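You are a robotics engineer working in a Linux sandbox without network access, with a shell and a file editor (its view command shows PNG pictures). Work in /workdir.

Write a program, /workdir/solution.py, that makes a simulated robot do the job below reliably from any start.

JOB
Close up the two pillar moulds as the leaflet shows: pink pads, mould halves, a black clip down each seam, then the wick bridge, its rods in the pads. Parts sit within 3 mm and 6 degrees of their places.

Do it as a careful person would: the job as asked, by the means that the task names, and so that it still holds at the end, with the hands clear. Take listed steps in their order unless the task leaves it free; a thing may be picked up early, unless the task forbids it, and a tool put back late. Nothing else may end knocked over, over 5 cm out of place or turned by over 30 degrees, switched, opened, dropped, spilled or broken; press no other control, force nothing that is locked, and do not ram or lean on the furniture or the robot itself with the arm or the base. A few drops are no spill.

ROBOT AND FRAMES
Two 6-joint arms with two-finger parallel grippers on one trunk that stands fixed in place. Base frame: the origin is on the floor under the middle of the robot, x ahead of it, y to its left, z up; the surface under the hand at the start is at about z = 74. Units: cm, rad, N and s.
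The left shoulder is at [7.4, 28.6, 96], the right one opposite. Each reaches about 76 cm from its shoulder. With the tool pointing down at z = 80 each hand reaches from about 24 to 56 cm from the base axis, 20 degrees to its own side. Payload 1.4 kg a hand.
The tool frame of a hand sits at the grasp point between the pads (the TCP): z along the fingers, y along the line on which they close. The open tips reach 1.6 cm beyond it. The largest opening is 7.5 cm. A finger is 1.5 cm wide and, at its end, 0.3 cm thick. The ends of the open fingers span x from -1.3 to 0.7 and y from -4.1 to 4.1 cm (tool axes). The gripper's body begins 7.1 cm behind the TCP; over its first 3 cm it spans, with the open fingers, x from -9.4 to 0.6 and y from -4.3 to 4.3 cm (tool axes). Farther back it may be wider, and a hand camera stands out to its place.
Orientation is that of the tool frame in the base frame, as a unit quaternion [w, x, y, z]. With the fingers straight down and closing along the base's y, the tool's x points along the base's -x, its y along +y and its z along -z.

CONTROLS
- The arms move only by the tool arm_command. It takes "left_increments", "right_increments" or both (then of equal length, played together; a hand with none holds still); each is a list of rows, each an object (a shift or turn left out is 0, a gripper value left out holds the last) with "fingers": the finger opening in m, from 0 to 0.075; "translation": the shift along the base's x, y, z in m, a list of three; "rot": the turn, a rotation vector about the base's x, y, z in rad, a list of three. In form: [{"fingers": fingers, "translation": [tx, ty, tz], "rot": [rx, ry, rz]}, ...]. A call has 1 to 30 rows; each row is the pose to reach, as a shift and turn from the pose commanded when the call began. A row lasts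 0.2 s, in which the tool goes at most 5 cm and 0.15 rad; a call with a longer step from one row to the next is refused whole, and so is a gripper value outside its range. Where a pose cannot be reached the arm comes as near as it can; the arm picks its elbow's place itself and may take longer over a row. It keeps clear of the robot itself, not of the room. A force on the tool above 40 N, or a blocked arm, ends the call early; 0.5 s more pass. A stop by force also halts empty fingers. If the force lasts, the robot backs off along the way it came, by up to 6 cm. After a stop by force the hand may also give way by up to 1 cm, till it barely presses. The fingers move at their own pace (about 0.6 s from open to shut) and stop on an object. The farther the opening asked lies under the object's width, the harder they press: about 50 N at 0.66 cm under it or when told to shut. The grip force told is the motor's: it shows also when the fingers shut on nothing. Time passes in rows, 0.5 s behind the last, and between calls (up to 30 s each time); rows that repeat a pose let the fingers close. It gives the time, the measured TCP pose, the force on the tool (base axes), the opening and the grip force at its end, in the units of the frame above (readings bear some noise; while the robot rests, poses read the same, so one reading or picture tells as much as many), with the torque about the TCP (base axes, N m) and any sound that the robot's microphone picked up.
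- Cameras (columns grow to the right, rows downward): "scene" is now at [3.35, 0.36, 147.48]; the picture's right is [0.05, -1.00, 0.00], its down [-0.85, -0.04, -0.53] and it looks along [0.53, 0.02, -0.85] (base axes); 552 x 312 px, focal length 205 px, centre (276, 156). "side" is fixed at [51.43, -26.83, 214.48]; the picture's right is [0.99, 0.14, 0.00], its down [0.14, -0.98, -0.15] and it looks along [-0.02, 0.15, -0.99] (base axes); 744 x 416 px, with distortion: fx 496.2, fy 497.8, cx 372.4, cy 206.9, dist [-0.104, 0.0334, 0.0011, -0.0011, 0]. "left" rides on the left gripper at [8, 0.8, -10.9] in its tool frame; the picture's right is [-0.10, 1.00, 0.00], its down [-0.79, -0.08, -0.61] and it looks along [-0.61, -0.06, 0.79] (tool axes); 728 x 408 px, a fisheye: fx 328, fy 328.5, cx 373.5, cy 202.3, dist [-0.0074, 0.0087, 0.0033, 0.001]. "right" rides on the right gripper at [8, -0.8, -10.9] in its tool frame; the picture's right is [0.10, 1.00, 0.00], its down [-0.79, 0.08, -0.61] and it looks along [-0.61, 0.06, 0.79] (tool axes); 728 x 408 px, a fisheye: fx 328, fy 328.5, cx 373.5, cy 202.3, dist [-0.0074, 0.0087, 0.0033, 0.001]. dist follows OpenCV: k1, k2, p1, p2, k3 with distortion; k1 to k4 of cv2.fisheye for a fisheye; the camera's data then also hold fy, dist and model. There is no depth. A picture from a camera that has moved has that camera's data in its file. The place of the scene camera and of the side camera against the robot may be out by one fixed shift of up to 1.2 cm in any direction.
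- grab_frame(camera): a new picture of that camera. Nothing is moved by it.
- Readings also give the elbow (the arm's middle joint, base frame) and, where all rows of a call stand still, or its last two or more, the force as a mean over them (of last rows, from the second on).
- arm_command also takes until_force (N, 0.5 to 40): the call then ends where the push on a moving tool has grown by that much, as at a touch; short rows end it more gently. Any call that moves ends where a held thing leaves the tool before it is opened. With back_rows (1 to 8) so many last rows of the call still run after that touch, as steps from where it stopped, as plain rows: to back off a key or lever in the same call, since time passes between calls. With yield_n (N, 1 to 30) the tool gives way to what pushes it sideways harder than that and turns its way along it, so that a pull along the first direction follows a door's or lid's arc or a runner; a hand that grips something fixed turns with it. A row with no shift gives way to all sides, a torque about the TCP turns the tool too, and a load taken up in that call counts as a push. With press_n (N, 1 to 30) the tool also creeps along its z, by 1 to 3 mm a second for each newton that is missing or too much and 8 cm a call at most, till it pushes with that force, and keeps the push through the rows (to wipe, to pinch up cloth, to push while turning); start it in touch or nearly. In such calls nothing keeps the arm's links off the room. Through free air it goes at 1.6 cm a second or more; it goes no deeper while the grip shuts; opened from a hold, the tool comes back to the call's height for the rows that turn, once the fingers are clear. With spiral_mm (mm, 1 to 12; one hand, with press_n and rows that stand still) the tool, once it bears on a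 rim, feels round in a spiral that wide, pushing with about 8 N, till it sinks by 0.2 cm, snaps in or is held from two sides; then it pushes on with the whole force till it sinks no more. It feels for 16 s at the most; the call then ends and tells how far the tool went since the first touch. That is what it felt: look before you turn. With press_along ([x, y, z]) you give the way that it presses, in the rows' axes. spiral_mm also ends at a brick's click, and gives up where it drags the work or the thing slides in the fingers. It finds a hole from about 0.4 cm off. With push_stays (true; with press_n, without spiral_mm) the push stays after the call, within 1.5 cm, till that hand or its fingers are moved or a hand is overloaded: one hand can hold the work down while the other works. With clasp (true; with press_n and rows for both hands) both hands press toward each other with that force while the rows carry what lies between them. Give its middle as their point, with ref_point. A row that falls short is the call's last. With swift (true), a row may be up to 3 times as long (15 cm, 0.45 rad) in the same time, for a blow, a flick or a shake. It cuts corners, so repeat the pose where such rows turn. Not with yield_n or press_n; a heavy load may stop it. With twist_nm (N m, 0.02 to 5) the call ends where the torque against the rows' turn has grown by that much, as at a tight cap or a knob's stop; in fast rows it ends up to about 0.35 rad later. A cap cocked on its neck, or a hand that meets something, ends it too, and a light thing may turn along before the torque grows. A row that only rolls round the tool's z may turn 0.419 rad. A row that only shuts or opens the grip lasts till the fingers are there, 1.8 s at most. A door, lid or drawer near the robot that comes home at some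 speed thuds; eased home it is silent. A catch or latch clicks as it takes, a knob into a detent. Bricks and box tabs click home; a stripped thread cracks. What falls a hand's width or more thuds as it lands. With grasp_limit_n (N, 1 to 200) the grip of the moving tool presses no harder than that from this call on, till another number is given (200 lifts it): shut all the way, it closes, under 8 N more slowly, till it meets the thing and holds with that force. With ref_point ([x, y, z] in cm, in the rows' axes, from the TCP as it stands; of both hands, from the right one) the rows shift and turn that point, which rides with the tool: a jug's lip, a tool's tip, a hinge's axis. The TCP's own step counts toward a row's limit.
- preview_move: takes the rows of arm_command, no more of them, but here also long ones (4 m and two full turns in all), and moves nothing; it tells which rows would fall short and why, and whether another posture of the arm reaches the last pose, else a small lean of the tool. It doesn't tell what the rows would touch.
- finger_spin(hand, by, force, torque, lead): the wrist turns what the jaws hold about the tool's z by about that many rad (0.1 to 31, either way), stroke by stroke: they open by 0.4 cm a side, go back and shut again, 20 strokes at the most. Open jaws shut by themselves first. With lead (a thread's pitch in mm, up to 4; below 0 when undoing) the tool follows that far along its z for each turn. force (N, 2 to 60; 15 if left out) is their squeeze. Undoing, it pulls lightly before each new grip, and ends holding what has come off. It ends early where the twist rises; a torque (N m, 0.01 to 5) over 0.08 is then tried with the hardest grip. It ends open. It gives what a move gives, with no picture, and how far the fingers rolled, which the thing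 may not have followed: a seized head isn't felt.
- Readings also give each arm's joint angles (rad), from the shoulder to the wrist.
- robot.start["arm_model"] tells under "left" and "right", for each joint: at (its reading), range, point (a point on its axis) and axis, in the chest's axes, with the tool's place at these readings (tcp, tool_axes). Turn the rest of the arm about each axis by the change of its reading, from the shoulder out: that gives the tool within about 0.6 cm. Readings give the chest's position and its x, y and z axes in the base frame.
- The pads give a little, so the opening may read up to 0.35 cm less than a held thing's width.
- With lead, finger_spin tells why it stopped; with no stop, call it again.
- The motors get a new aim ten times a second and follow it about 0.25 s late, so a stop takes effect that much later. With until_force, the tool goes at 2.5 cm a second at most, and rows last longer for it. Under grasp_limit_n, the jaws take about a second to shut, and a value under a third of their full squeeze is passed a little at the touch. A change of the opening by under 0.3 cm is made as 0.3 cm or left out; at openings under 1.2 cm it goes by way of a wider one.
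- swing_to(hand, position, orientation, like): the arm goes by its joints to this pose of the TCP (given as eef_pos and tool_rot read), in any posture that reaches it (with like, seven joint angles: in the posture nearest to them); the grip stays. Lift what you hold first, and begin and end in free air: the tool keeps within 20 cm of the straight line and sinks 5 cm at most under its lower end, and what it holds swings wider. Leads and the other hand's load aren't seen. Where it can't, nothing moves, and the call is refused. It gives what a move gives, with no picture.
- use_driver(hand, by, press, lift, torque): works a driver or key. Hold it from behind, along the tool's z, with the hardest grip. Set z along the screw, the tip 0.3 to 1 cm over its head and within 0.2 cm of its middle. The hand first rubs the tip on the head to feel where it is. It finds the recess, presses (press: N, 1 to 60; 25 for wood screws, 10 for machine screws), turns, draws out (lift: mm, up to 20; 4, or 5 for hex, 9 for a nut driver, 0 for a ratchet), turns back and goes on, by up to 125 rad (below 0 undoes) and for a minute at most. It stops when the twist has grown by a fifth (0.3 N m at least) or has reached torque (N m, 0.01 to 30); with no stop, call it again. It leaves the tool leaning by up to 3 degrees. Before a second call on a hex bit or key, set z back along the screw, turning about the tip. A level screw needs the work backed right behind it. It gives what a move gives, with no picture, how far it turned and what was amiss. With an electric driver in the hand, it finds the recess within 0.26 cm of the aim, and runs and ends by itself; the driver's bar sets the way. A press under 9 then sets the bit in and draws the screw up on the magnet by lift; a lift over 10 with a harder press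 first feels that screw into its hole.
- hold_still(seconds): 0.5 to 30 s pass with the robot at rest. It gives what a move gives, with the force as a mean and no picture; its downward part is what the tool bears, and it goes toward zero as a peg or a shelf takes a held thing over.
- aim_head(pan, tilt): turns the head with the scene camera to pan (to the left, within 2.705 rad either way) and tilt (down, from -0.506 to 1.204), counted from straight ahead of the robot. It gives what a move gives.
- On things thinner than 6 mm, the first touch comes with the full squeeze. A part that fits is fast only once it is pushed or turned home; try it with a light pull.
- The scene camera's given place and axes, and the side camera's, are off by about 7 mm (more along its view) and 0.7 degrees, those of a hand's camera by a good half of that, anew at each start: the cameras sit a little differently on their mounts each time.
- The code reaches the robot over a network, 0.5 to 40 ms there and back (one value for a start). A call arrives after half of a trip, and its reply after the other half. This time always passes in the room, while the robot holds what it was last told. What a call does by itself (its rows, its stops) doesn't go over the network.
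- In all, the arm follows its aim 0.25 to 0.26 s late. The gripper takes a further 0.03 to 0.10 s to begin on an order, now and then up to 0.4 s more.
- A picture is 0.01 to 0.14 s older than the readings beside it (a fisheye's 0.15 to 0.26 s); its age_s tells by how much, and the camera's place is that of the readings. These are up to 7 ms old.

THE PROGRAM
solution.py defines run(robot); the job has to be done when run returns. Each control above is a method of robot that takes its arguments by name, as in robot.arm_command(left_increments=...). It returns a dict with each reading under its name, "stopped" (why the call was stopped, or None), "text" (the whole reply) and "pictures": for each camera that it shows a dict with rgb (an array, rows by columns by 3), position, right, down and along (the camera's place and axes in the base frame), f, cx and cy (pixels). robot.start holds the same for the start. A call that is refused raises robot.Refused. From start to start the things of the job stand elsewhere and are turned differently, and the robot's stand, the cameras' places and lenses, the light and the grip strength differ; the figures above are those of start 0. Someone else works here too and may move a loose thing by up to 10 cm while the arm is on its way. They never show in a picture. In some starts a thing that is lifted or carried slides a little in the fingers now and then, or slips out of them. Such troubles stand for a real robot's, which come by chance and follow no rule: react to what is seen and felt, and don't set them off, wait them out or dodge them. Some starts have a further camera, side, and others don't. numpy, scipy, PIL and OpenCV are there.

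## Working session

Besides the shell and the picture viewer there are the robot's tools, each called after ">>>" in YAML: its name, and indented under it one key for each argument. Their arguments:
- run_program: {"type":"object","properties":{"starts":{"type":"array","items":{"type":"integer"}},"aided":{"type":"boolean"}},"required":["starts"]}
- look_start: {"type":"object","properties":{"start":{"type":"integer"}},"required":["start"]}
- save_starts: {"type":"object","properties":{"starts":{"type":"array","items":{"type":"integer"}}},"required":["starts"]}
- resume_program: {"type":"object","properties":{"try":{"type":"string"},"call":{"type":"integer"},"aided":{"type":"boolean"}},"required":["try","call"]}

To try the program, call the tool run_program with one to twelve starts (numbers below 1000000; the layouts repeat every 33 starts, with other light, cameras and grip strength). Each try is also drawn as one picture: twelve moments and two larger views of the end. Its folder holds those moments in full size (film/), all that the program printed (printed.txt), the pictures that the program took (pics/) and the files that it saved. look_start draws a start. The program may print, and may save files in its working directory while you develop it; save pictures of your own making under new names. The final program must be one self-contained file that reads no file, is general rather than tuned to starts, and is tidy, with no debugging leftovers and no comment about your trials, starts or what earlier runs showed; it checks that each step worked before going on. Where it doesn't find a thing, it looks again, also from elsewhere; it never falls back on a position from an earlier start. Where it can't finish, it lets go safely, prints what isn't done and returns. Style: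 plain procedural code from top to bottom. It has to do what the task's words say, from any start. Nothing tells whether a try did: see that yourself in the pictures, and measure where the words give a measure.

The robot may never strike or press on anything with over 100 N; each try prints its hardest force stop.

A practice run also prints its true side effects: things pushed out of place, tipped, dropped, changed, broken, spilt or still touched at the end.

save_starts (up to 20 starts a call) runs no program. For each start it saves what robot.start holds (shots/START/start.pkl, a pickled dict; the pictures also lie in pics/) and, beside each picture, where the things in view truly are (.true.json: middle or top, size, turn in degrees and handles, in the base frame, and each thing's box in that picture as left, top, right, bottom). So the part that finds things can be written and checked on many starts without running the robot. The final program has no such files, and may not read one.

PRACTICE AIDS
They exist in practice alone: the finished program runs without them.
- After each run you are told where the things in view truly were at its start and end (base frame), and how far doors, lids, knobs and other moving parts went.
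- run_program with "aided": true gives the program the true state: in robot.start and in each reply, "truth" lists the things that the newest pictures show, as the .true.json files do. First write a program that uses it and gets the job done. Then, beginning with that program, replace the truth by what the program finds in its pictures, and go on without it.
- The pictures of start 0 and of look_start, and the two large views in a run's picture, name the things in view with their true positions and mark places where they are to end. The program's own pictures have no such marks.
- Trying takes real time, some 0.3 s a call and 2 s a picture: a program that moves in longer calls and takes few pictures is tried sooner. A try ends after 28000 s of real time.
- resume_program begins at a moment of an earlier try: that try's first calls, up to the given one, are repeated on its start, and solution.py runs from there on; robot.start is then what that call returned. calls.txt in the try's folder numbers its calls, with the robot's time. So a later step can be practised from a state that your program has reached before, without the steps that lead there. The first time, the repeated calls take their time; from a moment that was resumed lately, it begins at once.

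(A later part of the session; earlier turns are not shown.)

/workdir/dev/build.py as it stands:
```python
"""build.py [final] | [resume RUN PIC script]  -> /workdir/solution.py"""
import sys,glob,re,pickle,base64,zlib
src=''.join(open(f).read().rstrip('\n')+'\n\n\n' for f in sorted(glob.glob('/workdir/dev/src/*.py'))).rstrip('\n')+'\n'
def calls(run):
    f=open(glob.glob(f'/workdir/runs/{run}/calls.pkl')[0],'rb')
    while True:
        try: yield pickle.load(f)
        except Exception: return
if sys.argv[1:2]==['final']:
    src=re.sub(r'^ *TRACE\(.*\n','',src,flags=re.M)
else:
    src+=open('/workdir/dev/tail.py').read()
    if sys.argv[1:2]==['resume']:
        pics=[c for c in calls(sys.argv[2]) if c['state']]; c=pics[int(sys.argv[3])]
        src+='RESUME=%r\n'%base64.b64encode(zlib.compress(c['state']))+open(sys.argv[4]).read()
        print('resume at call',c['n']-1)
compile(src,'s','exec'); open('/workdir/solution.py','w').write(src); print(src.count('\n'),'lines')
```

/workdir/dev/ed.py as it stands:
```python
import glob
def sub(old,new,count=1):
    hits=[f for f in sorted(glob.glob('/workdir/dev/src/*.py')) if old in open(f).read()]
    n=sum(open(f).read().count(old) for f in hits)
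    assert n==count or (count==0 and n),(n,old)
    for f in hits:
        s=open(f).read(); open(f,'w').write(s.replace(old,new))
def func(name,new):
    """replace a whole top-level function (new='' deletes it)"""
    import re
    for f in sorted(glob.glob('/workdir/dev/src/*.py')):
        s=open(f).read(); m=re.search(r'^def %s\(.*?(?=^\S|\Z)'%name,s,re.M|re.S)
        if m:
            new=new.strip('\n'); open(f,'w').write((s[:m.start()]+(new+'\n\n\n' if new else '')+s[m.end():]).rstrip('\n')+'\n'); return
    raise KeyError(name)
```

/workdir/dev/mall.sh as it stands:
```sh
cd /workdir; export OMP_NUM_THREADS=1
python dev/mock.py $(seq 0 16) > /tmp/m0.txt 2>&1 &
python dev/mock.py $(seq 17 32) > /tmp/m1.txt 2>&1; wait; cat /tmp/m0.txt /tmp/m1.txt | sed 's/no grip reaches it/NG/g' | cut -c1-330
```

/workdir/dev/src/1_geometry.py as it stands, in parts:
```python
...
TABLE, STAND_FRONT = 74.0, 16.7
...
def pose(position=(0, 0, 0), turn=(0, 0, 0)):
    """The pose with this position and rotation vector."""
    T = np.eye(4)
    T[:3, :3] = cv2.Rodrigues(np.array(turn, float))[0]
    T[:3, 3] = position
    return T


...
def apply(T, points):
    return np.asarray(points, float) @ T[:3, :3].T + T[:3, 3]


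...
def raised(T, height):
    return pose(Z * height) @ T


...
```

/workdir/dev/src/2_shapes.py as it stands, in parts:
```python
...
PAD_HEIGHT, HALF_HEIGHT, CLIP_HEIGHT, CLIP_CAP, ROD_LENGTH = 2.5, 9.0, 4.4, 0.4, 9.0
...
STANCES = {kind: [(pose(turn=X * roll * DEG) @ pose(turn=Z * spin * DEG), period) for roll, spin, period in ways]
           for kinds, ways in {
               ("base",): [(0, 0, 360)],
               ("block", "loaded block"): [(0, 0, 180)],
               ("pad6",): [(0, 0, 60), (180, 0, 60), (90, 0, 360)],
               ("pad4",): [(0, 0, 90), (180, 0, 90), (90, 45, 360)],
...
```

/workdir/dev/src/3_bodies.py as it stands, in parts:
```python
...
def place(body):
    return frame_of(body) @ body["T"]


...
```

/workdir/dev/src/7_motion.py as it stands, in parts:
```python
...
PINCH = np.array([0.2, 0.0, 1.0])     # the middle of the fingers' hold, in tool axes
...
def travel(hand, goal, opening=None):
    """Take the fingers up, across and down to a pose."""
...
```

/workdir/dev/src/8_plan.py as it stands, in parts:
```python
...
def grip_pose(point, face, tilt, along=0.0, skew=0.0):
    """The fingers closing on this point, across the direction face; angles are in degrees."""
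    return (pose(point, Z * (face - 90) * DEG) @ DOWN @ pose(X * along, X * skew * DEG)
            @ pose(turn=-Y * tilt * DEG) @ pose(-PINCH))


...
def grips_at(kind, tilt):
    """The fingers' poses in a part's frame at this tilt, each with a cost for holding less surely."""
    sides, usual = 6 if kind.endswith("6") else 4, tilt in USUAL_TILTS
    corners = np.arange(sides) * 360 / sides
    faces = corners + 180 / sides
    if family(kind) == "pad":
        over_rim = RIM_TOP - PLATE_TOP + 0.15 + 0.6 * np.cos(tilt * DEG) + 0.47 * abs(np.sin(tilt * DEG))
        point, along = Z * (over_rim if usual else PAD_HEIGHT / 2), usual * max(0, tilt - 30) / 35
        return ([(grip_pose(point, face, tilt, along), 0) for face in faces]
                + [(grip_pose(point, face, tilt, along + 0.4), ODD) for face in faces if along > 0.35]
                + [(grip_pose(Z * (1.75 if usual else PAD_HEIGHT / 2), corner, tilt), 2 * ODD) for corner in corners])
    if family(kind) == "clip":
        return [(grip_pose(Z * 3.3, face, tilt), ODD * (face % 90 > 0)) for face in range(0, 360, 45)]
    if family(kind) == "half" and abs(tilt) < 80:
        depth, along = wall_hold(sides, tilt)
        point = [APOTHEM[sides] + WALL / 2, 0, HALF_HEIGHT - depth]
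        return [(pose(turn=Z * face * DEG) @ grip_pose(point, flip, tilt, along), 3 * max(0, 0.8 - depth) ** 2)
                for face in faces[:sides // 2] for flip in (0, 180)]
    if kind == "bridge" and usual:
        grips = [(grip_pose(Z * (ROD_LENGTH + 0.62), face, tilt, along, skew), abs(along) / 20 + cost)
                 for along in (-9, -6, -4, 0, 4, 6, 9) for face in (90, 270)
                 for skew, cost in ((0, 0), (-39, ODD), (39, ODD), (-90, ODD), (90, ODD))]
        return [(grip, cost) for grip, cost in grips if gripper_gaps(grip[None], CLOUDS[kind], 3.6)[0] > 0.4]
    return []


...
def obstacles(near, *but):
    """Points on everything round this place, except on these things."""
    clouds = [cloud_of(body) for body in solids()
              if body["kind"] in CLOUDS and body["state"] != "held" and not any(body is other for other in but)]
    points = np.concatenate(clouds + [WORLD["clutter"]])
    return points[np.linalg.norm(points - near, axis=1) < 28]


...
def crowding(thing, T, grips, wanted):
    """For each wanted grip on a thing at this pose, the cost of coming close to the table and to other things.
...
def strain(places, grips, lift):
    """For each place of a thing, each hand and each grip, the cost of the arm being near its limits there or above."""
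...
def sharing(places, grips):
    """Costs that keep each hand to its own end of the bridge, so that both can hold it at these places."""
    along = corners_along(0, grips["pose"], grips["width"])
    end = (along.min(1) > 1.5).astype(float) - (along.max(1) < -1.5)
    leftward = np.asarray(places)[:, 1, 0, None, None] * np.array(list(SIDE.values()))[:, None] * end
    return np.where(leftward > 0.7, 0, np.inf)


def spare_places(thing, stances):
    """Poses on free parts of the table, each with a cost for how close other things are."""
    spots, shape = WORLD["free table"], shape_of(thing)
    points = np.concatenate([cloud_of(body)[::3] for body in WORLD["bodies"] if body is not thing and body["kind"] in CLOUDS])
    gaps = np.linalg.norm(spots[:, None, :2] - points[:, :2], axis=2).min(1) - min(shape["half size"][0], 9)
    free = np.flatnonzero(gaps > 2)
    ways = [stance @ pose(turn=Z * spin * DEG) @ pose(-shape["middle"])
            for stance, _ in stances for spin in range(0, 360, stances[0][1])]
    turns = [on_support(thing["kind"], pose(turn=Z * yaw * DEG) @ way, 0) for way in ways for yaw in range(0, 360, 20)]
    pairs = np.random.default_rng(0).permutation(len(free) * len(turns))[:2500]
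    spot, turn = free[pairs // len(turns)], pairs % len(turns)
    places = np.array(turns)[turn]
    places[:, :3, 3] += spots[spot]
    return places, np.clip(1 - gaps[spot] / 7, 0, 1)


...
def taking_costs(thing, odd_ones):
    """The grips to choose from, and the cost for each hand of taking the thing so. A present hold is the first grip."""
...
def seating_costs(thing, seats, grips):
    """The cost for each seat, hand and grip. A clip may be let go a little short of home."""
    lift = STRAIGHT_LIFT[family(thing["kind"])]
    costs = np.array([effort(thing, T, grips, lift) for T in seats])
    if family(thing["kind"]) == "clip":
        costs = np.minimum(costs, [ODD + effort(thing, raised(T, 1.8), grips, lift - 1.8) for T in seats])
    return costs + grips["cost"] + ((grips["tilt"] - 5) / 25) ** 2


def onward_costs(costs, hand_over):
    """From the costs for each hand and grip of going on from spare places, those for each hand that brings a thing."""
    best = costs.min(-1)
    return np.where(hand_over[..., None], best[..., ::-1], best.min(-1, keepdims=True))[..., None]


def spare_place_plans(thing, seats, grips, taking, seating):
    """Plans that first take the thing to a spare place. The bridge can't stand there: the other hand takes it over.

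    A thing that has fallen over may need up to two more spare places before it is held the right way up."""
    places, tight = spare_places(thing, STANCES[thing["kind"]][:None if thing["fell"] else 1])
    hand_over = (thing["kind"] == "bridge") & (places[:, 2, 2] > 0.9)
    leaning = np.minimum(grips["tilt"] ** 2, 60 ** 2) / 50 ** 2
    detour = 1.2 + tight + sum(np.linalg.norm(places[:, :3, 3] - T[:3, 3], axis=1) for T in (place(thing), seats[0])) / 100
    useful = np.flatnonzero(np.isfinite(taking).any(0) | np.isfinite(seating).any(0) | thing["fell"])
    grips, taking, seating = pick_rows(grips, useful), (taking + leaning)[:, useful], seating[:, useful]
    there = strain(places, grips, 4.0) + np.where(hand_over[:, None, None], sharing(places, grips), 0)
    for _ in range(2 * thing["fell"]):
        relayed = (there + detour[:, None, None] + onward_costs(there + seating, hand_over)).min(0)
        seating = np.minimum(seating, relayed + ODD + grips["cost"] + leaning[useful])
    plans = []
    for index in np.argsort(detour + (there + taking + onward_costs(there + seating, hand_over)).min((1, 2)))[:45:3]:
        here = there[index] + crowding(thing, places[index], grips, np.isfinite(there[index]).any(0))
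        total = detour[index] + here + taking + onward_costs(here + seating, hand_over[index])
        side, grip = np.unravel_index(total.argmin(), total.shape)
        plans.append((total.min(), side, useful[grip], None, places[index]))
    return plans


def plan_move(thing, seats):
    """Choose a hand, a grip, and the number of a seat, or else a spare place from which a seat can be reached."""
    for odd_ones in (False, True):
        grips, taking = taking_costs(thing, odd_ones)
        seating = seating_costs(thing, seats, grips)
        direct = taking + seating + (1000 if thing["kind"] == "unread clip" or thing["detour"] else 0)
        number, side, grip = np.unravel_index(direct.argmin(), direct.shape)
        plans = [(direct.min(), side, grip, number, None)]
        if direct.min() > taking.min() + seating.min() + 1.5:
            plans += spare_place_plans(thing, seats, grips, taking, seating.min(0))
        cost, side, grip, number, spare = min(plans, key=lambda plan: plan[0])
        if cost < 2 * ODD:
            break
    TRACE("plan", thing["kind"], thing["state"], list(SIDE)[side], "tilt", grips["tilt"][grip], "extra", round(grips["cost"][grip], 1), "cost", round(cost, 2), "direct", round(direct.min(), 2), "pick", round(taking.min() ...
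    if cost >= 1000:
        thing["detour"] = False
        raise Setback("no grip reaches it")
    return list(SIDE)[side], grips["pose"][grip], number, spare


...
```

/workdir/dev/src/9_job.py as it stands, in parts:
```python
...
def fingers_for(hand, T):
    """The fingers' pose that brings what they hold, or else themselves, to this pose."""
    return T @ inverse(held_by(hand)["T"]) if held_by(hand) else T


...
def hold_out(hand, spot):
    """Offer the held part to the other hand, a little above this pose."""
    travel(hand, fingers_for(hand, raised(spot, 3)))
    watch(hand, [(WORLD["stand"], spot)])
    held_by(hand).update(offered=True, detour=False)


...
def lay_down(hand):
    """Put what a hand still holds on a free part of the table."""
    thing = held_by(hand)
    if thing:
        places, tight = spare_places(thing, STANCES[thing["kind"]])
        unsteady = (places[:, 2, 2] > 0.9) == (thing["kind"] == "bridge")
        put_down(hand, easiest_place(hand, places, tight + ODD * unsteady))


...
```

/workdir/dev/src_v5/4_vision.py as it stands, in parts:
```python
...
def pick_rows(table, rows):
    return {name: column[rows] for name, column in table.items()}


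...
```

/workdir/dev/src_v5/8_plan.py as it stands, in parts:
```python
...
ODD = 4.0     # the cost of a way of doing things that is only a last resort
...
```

```bash
cd /workdir/dev; python - <<'E'
from ed import *
func('onward_costs','''
def onward_costs(costs, hand_over):
    """From the costs for each hand and grip of going on from spare places, those for each hand that brings a thing."""
    best = costs.min(2)
    return np.where(hand_over[:, None], best[:, ::-1], best.min(1, keepdims=True))[:, :, None]
''')
func('spare_place_plans','''
def spare_place_plan(thing, seats, grips, taking, seating):
    """The best plan that first takes the thing to a spare place. The bridge can't stand there: it is handed over.

    A thing that has fallen over may need two more spare places before it is held the right way up."""
    toppled = thing["fell"] and (thing["came from"] if thing["state"] == "held" else place(thing))[2, 2] < 0.9
    places, tight = spare_places(thing, STANCES[thing["kind"]][:None if toppled else 1], 1200 if toppled else 2500)
    hand_over = (thing["kind"] == "bridge") & (places[:, 2, 2] > 0.9)
    there_and_on = [np.linalg.norm(places[:, :3, 3] - T[:3, 3], axis=1) / 100 for T in (place(thing), seats[0])]
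    detour = (1.2 + tight + sum(there_and_on))[:, None, None]
    useful = np.flatnonzero(np.isfinite(taking).any(0) | np.isfinite(seating).any(0) | toppled)
    grips, taking, seating = pick_rows(grips, useful), taking[:, useful], seating[:, useful]
    leaning = np.minimum(grips["tilt"] ** 2, 60 ** 2) / 50 ** 2
    there = strain(places, grips, 4.0) + np.where(hand_over[:, None, None], sharing(places, grips), 0)
    order = np.argsort((detour + there + taking + leaning + onward_costs(there + seating, hand_over)).min((1, 2)))
    places, hand_over, detour, there = (column[order if toppled else order[:45:3]] for column in (places, hand_over, detour, there))
    there += [[crowding(thing, T, grips, np.isfinite(costs).any(0))] for T, costs in zip(places, there)]
    for _ in range(3 if toppled else 1):
        by_way_of = detour + there + leaning + onward_costs(there + seating, hand_over)
        seating = np.minimum(seating, by_way_of.min(0) + ODD + grips["cost"])
    index, side, grip = np.unravel_index((taking + by_way_of).argmin(), there.shape)
    return (taking + by_way_of).min(), side, useful[grip], None, places[index]
''')
sub('''plans += spare_place_plans(thing, seats, grips, taking, seating.min(0))''','''plans.append(spare_place_plan(thing, seats, grips, taking, seating.min(0)))''')
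sub('''def spare_places(thing, stances):
    """Poses on free parts''','''def spare_places(thing, stances, count):
    """So many poses on free parts''')
sub('len(turns))[:2500]','len(turns))[:count]')
sub('''spare_places(thing, STANCES[thing["kind"]])''','''spare_places(thing, STANCES[thing["kind"]], 2500)''')
E
cat > /tmp/t.py <<'E'
import sys
sys.argv=['x','bridge','86','0','0']
exec(open('/workdir/dev/mfall.py').read())
grips,taking=taking_costs(th,True)
def info(g):
    p=apply(g,PINCH); return (round(p[0]),round(np.degrees(np.arcsin(-g[0,2]))),round(np.degrees(np.arctan2(g[1,2],-g[2,2]))),round(g[0,0]))
print(place(th)[:3,3],len(grips['cost']),np.isfinite(taking).sum(1))
places,t=spare_places(th,STANCES['bridge'][:1],1200)
st=strain(places,grips,4.); ok=np.isfinite(st); ok2=np.isfinite(st+sharing(places,grips))
I=np.array([info(g) for g in grips['pose']])
for sk in set(I[:,2]):
    m=I[:,2]==sk; print(sk,m.sum(),'take',np.isfinite(taking[:,m]).sum(),'reach',ok[:,:,m].any((1,2)).sum(),'share',ok2[:,:,m].any((1,2)).sum(),set(I[m][:,0].tolist()))
E
python /tmp/t.py
```

```text
bridge 86.0 0 beL-28(inf) !!NG FAIL  cpu21
[49.18 12.26 74.16] 1334 [3 0]
0 314 take 0 reach 1155 share 501 {0, 4, 6, 9, -9, -6, -4}
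-90 204 take 3 reach 1020 share 410 {0, 4, 9, -9, -4}
39 306 take 0 reach 1076 share 433 {0, 4, 6, 9, -9, -6, -4}
-39 306 take 0 reach 1105 share 461 {0, 4, 6, 9, -9, -6, -4}
90 204 take 0 reach 984 share 370 {0, 4, 9, -9, -4}
```

```bash
cd /workdir/dev; python - <<'E'
from ed import *
sub('''        grips = [(grip_pose(Z * (ROD_LENGTH + 0.62), face, tilt, along, skew), abs(along) / 20 + cost)
                 for along in (-9, -6, -4, 0, 4, 6, 9) for face in (90, 270)
                 for skew, cost in ((0, 0), (-39, ODD), (39, ODD), (-90, ODD), (90, ODD))]
''','''        grips = [(grip_pose(Z * (ROD_LENGTH + 0.62), face, tilt, along, skew) @ pose(-Z * back), abs(along) / 20 + cost)
                 for along in (-9, -6, -4, 0, 4, 6, 9) for face in (90, 270)
                 for skew, back, cost in ((0, 0, 0), (-90, 0.3, ODD), (90, 0.3, ODD))]
''')
sub('''    return costs + grips["cost"] + ((grips["tilt"] - 5) / 25) ** 2
''','''    finger_under = abs(grips["pose"][:, 2, 1]) > 0.5
    return costs + grips["cost"] + ((grips["tilt"] - 5) / 25) ** 2 + 5 * ODD * finger_under
''')
E
export OMP_NUM_THREADS=1; cd ..; timeout 550 python dev/mfall.py bridge 86 0 0 1 2 3 4 5 6 7 > /tmp/a0 2>&1 & (timeout 270 python dev/mfall.py pad4 180 0 0 1 2 3; timeout 270 python dev/mfall.py pad6 180 0 0 1 2 3) > /tmp/a1 2>&1; wait; cat /tmp/a0 /tmp/a1
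```

```text
bridge 86.0 0 beL20*(8)> beR20 ok  cpu32
bridge 86.0 1 beL-28(inf) !!NG FAIL  cpu1
bridge 86.0 2 beL-12*(9)> beR20 ok {'hit half6@1': -2.68, 'hit clip@1': -2.55, 'hit half6@2': -2.97, 'hit clip@2': -3.37} cpu84
bridge 86.0 3 beL-20*(10)> beR20 ok  cpu45
bridge 86.0 4 beL44*(9)> beR36 ok  cpu47
bridge 86.0 5 beL20*(9)> beR20 ok {'hit robot stand@2': -2.56, 'hit clip@2': -0.58} cpu34
bridge 86.0 6 beL0*(18)> beL-12*(9)> beR20 ok {'hit half6@2': -2.68, 'hit clip@2': -1.72, 'hit half6@3': -2.97, 'hit clip@3': -3.37} cpu118
bridge 86.0 7 beR40*(10)> beL36 ok {'hit half6@1': -1.0, 'hit half4@1': -0.94, 'hit clip@1': -2.07, 'hit half6@2': -1.0, 'hit half4@2': -2.97, 'hit clip@2': -3.37} cpu43
pad4 180.0 0 p4R168(20)> p4R-128(12)> p4R52(5)> ok {'hit base@2': -0.38, 'hit clip@3': -0.36} cpu76
pad4 180.0 1 p4R144(10)> p4R52> ok  cpu22
pad4 180.0 2 p4R-128(15)> p4L-36(5)> p4L4 ok  cpu166
pad6 180.0 0 p6R-152(29)> p6R144*(21)> p6R60(8) ok  cpu109
pad6 180.0 1 p6R-128(39)> ASIDE h6R36> p6R-128(42)> p6R-128*(34)> ASIDE cpR0> p6R-128*(34)> ASIDE ASIDE cpR4> p4R0> FAIL  cpu149
```

```bash
cd /workdir/dev; python - <<'E'
from ed import *
sub('''    return points[np.linalg.norm(points - near, axis=1) < 28]''','''    return points[np.linalg.norm(points - near, axis=1) < 26 + points[:, 2] - TABLE]''')
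E
export OMP_NUM_THREADS=1; cd ..; timeout 550 python dev/mfall.py -v bridge 86 0 5 7 > /tmp/a0 2>&1 & (timeout 500 python dev/mfall.py -v bridge 86 0 1 2) > /tmp/a1 2>&1; wait; cat /tmp/a0 /tmp/a1 | cut -c1-260
```

```text
JOB wick bridge
plan bridge loose left tilt 20 extra 4.4 cost 8.98 direct inf pick 4.0 seat 0.88 [ 47. -35.]
JOB wick bridge
plan bridge held left tilt 0 extra 0.0 cost 4.16 direct inf pick 0.0 seat 0.88 [ 47. -35.]
JOB wick bridge
plan bridge held right tilt 20 extra 0.4 cost 2.47 direct 2.47 pick 0.0 seat 0.88 None
HIT robot stand ['withdraw', 'glide'] [ 1.5  1.5  1.3  0.4 -0.1 -0.4 -0.4] tool [ -8.94  -3.47 -25.56] w 3.58 at [ 17.7  -18.87  83.15]
HIT robot stand ['park', 'travel'] [-0.4  0.3  3.9  5.6  7.5  9.5 11.4 13.4 14.8 15.7 16.7 17.9 19.  20.3 20.5 19.5 19.7 19.5 19.4 19.3 19.  18.7] tool [ -8.94  -2.64 -25.56] w 3.58 at [ 17.7  -18.87  85.3 ]
JOB wick bridge
plan bridge held right tilt 0 extra 0.0 cost 1.25 direct 1.25 pick 0.0 seat 0.88 None
seated bridge [ 0.  0.  0.  0.  0. -0.] 50 1.0
bridge 86.0 5 beL20*(9)> beR20 ok {'hit robot stand@2': -0.44} cpu47
JOB wick bridge
plan bridge loose right tilt 48 extra 4.2 cost 11.5 direct 30.1 pick 4.0 seat 1.16 [56. 22.]
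JOB wick bridge
plan bridge held right tilt 0 extra 0.0 cost 5.51 direct inf pick 0.0 seat 1.16 [56. 22.]
JOB wick bridge
plan bridge held left tilt 36 extra 0.3 cost 3.17 direct 3.17 pick 0.0 seat 1.16 None
HIT half6 ['withdraw', 'glide'] [ 1.   0.7  0.  -0.8 -1.  -1.  -1. ] tool [ -0.05   2.02 -24.64] w 3.580000000000003 at [51.7  -9.93 84.6 ]
HIT half4 ['withdraw', 'glide'] [ 2.6  2.   1.1  0.2 -0.3 -0.6 -0.6] tool [ -4.12   3.66 -25.37] w 3.580000000000003 at [ 47.5  -10.07  82.96]
HIT half6 ['withdraw', 'glide'] [ 0.8  0.4 -0.5 -1.2 -1.2 -1.2 -1.2] tool [ -0.16   2.02 -24.76] w 3.580000000000003 at [51.68 -9.45 84.6 ]
HIT half4 ['withdraw', 'glide'] [ 0.6  0.  -0.5 -1.3 -1.5 -1.8 -1.8] tool [ -8.03   2.84 -24.23] w 3.580000000000003 at [43.91 -8.15 83.78]
HIT clip ['withdraw', 'glide'] [ 0.4 -0.2 -0.9 -1.6 -2.  -2.3 -2.3] tool [ -1.34   2.5  -23.7 ] w 3.580000000000003 at [50.57 -9.03 84.12]
HIT clip ['withdraw', 'glide'] [ 1.4  0.8 -0.1 -0.9 -1.5 -1.8 -1.8] tool [ -3.28   2.5  -24.19] w 3.580000000000003 at [48.57 -9.1  84.12]
HIT half6 ['park', 'travel'] [-1.   1.   4.4  5.   5.3  5.4  5.5  5.8  6.5  7.4  9.3 10.2 11.7 13.4 15.  16.8 18.4 20.  21.9 23.8 26.3 28.6] tool [ -0.05   3.33 -24.35] w 3.580000000000003 at [51.7  -9.93 84.6 ]
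HIT half4 ['park', 'travel'] [-0.6  1.   4.5  6.1  7.7  9.2 10.8 12.1 13.6 14.9 16.3 17.5 18.9 20.1 21.5 22.7 24.1 24.8 25.7 26.3 27.3 27.9] tool [ -4.12   4.15 -25.37] w 3.580000000000003 at [ 47.5  -10.07  83.78]
HIT half6 ['park', 'travel'] [-1.2  1.   4.4  4.9  5.3  5.5  5.5  5.9  6.6  7.7  9.5 11.4 13.1 14.5 16.3 18.2 20.5 21.9 23.5 25.5 28.4 31.1] tool [ -0.16   3.33 -23.89] w 3.580000000000003 at [51.68 -9.45 84.6 ]
HIT half4 ['park', 'travel'] [-1.7  1.   4.5  6.1  7.7  9.2 10.8 12.2 13.7 15.  16.5 17.7 19.2 20.4 21.8 23.  24.5 25.7 27.2 28.4 29.9 31.1] tool [ -8.03   3.33 -24.23] w 3.580000000000003 at [43.91 -8.15 84.6 ]
HIT clip ['park', 'travel'] [-2.1  0.6  4.1  5.1  6.3  7.2  8.4  9.3 10.5 11.5 12.8 13.9 15.2 16.5 18.  19.4 21.2 22.7 24.7 26.3 28.4 30.1] tool [ -1.34   2.93 -23.7 ] w 3.580000000000003 at [50.57 -9.03 85.  ]
HIT clip ['park', 'travel'] [-1.8  0.6  4.1  5.5  7.1  8.4  9.9 11.2 12.6 13.8 15.2 16.4 17.8 18.9 20.4 21.6 23.1 24.3 25.9 27.2 28.8 30.1] tool [ -3.28   2.93 -24.19] w 3.580000000000003 at [48.57 -9.1  85.  ]
JOB wick bridge
plan bridge held left tilt 0 extra 0.0 cost 1.08 direct 1.08 pick 0.0 seat 1.08 None
seated bridge [0. 0. 0. 0. 0. 0.] 50 1.0
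bridge 86.0 7 beR48*(12)> beL36 ok {'hit half6@2': -1.16, 'hit half4@2': -1.77, 'hit clip@2': -2.3} cpu40
JOB wick bridge
plan bridge loose left tilt -28 extra 0.4 cost inf direct inf pick inf seat 1.28 None
SETBACK no grip reaches it
wick bridge: no grip reaches it
bridge 86.0 1 beL-28(inf) !!NG FAIL  cpu1
JOB wick bridge
plan bridge loose left tilt 20 extra 4.4 cost 8.87 direct inf pick 4.0 seat 0.93 [ 47. -29.]
JOB wick bridge
plan bridge held left tilt 0 extra 0.0 cost 4.26 direct inf pick 0.0 seat 0.93 [ 47. -29.]
JOB wick bridge
plan bridge held right tilt 20 extra 0.4 cost 2.47 direct 2.47 pick 0.0 seat 0.93 None
HIT robot stand ['withdraw', 'glide'] [ 1.6  1.6  1.2  0.3 -0.2 -0.5 -0.5] tool [ -9.11  -3.47 -25.46] w 3.58 at [ 17.7  -13.06  83.15]
HIT robot stand ['park', 'travel'] [-0.5  0.3  3.9  5.6  7.5  9.5 11.5 12.8 13.8 14.8 16.4 17.3 18.1 18.1 18.1 18.  17.9 17.3 16.9 16.7 16.3 15.8] tool [ -9.11  -2.64 -25.46] w 3.58 at [ 17.7  -13.06  85.3 ]
JOB wick bridge
plan bridge held right tilt 0 extra 0.0 cost 1.25 direct 1.25 pick 0.0 seat 0.93 None
seated bridge [-0. -0.  0.  0.  0. -0.] 50 1.0
bridge 86.0 2 beL20*(9)> beR20 ok {'hit robot stand@2': -0.54} cpu106
```

```bash
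cd /workdir/dev; python - <<'E'
from ed import *
sub('''    hand_over = (thing["kind"] == "bridge") & (places[:, 2, 2] > 0.9)
''','''    hand_over = (thing["kind"] == "bridge") & (places[:, 2, 2] > 0.9)
    places[hand_over] = raised(places[hand_over], 8 if toppled else 3)
''')
sub('''    """Offer the held part to the other hand, a little above this pose."""
    travel(hand, fingers_for(hand, raised(spot, 3)))''','''    """Offer the held part to the other hand at this pose."""
    travel(hand, fingers_for(hand, spot))''')
E
export OMP_NUM_THREADS=1; cd ..; timeout 570 python dev/mfall.py bridge 86 0 0 2 3 4 5 6 7 > /tmp/a0 2>&1 & (timeout 570 python dev/mfall.py bridge 86 0 8 9 10 11 12 13 14 15) > /tmp/a1 2>&1; wait; cat /tmp/a0 /tmp/a1 | cut -c1-260
```

```text
bridge 86.0 0 beL20*(9)> beR20 ok  cpu44
bridge 86.0 2 beL-12*(9)> beR20 ok  cpu100
bridge 86.0 3 beL-12*(10)> beR20 ok  cpu52
bridge 86.0 4 beL20*(9)> beR36 ok  cpu58
bridge 86.0 5 beL20*(9)> beR20 ok  cpu47
bridge 86.0 6 beL0*(18)> beL-12*(9)> beR20 ok  cpu158
bridge 86.0 7 beR40*(10)> beL36 ok  cpu40
bridge 86.0 8 beR48*(9)> beL20 ok  cpu54
bridge 86.0 9 beL24*(12)> beR-12 ok  cpu46
bridge 86.0 10 beL44*(16)> beR44*(10)> beL20 ok  cpu220
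bridge 86.0 11 beL20*(9)> beR-12 ok  cpu66
bridge 86.0 12 beL52*(12)> beR20 ok  cpu51
bridge 86.0 13 beL-8*(19)> beL20*(9)> beR20 ok  cpu117
```

```bash
cd /workdir/dev; timeout 575 sh mall.sh | cut -c1-250
```

```text
0 p6R16 p4R4 h6L8 h4R8 h6L48> h4R12 cpR4> cpR4 cpR4 cpR12 cpR24> cpR4 beL4 Both mou  435s cpu11
1 p6R56(12)> ASIDE h6R36> p6R56(8)> p6R28 p4R4 ASIDE h6R64*(6)> h6R24 h4R4 h6R8> h6R24 h4R28> h4R12 cpR0> cpR20 cpR12 cpR40 cpR0> cpR4 beL76(8)> beR20 Both mou  594s cpu18
2 p6L4 p4R16 h6L8 h4R-16 h6L20 h4R12> h4R16 cpR4 cpR12 cpR0> cpR4 cpR32 beL4 Both mou  444s cpu11
3 p6R16 p4R4 h6L8> h6R8 h4R24> h4R4 h6L8> h6R8 h4R44> h4R8 cpR4 cpR4 cpR4 cpR8 beL20> beR20 Both mou  548s cpu17
4 p6L4 p4L24 h6L24> h6L12 h4R24> h4L24 h6L16 h4R0> h4L28 cpR44 cpR56(9)> cpL-24 cpR24 cpR52*(13)> cpL48(6) beL28 Both mou  537s cpu8
5 p6R0 p4L0 h6L8 h4R16 h6L12 h4R12 cpR0> cpR4 cpR0> cpR8 cpR-8> cpR4 cpR28 beL4 Both mou  483s cpu14
6 p6L4 p4R40 h6L28 h4R12> h4L0 h6L8 h4R0> h4L16 cpL24 cpR0> cpL12 cpR20 cpR0> cpL32 beL12 Both mou  519s cpu12
7 p6L52(5) p4R52(7)> h6R44> h6L44 h4R16 h6R24 h4R8 cpR16 cpR8 cpR0> cpR36 cpR20 beL32 Both mou  444s cpu8
8 p6L20 p4R4 h6L24 h4R64(5)> h4L4 h6L48> h6L24 h4R12 cpR36 cpR28 cpR0> cpL36 cpR8 beL8 Both mou  479s cpu6
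9 p6L4 p4L0 h6L8 h4L4 h6L8 h4R12 cpR16 cpR0> cpL4 cpR36 cpR-8 beL4 Both mou  408s cpu11
10 p6L-4 p4L20 h6L8 h4R0> h4L24 h6L8 h4R28 cpL0> cpL16 cpR28> cpL24 cpR0> cpL4 cpR0> cpL40 beL12 Both mou  559s cpu11
11 p6L4 p4R4 h6L8 h4R4 h6L8 h4R12 cpR0> cpR4 cpR4 cpR-28> cpL12 cpR4 beL8 Both mou  474s cpu10
12 p6L4 p4L4 h6L32 h4L36 h6L28 h4R0> h4L8 cpL28 cpR0> cpL4 cpR4 cpR4> cpL4 beL4 Both mou  503s cpu14
13 p6L4 p4R16 h6L12 h4R-4> h4R16 h6L16 h4R32> h4R16 cpR0> cpR4 cpR8 cpR0> cpR4 cpR0> cpR28 beL-16 Both mou  549s cpu19
14 p6L4 p4R4 h6L16 h4R8 h6L8 h4R16 cpL16 cpR16> cpL4 cpR-4 cpR28 beL4 Both mou  456s cpu11
15 p6L4 p4L0 h6L20 h4R4 h6L8 h4R16 cpR8 cpR24 cpR8 cpR4 beL4 Both mou  379s cpu8
16 p6L4 p4L8 h6L24 h4L4 h6L8 h4R0> h4L12 cpL24> cpL4 cpR8> cpL4 cpR20> cpL4 cpR0> cpL12 beL16 Both mou  538s cpu12
17 p6L8 p4R36 h6L40> h6L8 h4R0> h4R20 h6L12 h4R20 cpR8 cpR16 cpR4 cpR32 beL12 Both mou  437s cpu10
18 p6L4 p4L32 h6R40 h4R20 h6L16 h4R20 cpR0> cpL12 cpR0> cpL-8 cpR0> cpL4 cpR20 beL0 Both mou  514s cpu13
19 p6L4 p4R16 h6L20 h4R20 h6L12 h4R20 cpR44 cpR32> cpR40 cpR0(7)> cpL16(5) cpR0> cpR20 beL32 Both mou  482s cpu6
20 p6R8 p4R16 h6R20 h4R4 h6L12 h4R8 cpR4 cpR4 cpR12 cpR4 beL12 Both mou  394s cpu6
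21 p6L4 p4R4 h6L8 h4R16 h6R52> h4R12 cpR36 cpR-12 cpR8> cpL4 cpR-8 beL8 Both mou  422s cpu11
22 p6L4 p4L4 h6L20 h4R4 h6L8 h4R12 cpR0 cpR8 cpR4 cpR28 beL4 Both mou  403s cpu6
23 p6L4 p4R4 ASIDE cpR32(7)> ASIDE cpR32(7)> h6L32> h6R28 h4R4 h6L20 h4R12 cpL4 cpL8 cpR0> cpL4 cpR4 beL4 Both mou  495s cpu15
24 p6L36 p4R16 h6L8 h4R24 h6L32> h6L8 h4R16 cpL32 cpR0> cpL4 cpL32 cpR0> cpL20 beL4 Both mou  495s cpu16
25 p6L16 p4R44 h6L24 h4L56> h4L28 h6L16 h4R24> h4L24 cpL8(7)> cpL24(6) cpR52(9)> cpR20(8)> cpL24(6) cpR0(7)> cpL20(6) cpR56(6) beL36(10)> beR60(8) Both mou  598s cpu16
26 p6L4 p4R28 h6L8 h4R4 h6L24 h4R12 cpR4> cpR8 cpR4 cpR0> cpL16 cpR4 beL4 Both mou  470s cpu11
27 p6L20 p4L8 h6L24 h4R12 h6L32 h4R0> h4R12 cpR36 cpR28 cpR0(7)> cpL44 cpR8 beL-12 Both mou  436s cpu5
28 p6L4 p4R4 h6L8 h4L28> h4L4 h6L8 h4R12 cpL32 cpR8 cpR32 cpR4 beL12 Both mou  427s cpu6
29 p6L4 p4R20 h6R8 h4L-8 h6L8 h4R20 cpR8 cpR16 cpR4 cpR32> cpL8 beL4 Both mou  415s cpu9
30 p6L16 p4R4 h6R20 h4R12 h6L16 h4R12 cpL12 cpR4 cpR-4 cpR0> cpR12 beL8 Both mou  438s cpu9
31 p6L4 p4R32 h6L8 h4R32> h4L28 h6L24 h4R-20> h4L28 cpR16 cpR0> cpR24 cpR0> cpR4 cpR44 beL16 Both mou  514s cpu11
32 p6L20 p4L44> h6L28 h4R32> h4L4 h6L40 h4R0> h4L12 cpR0> cpL32 cpR0> cpL-8 cpR-24 cpR0> cpL12 beL16 Both mou  554s cpu13
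```

```bash
cd /workdir; python dev/build.py; cp -r dev/src dev/src_v6
```

```text
1986 lines
```

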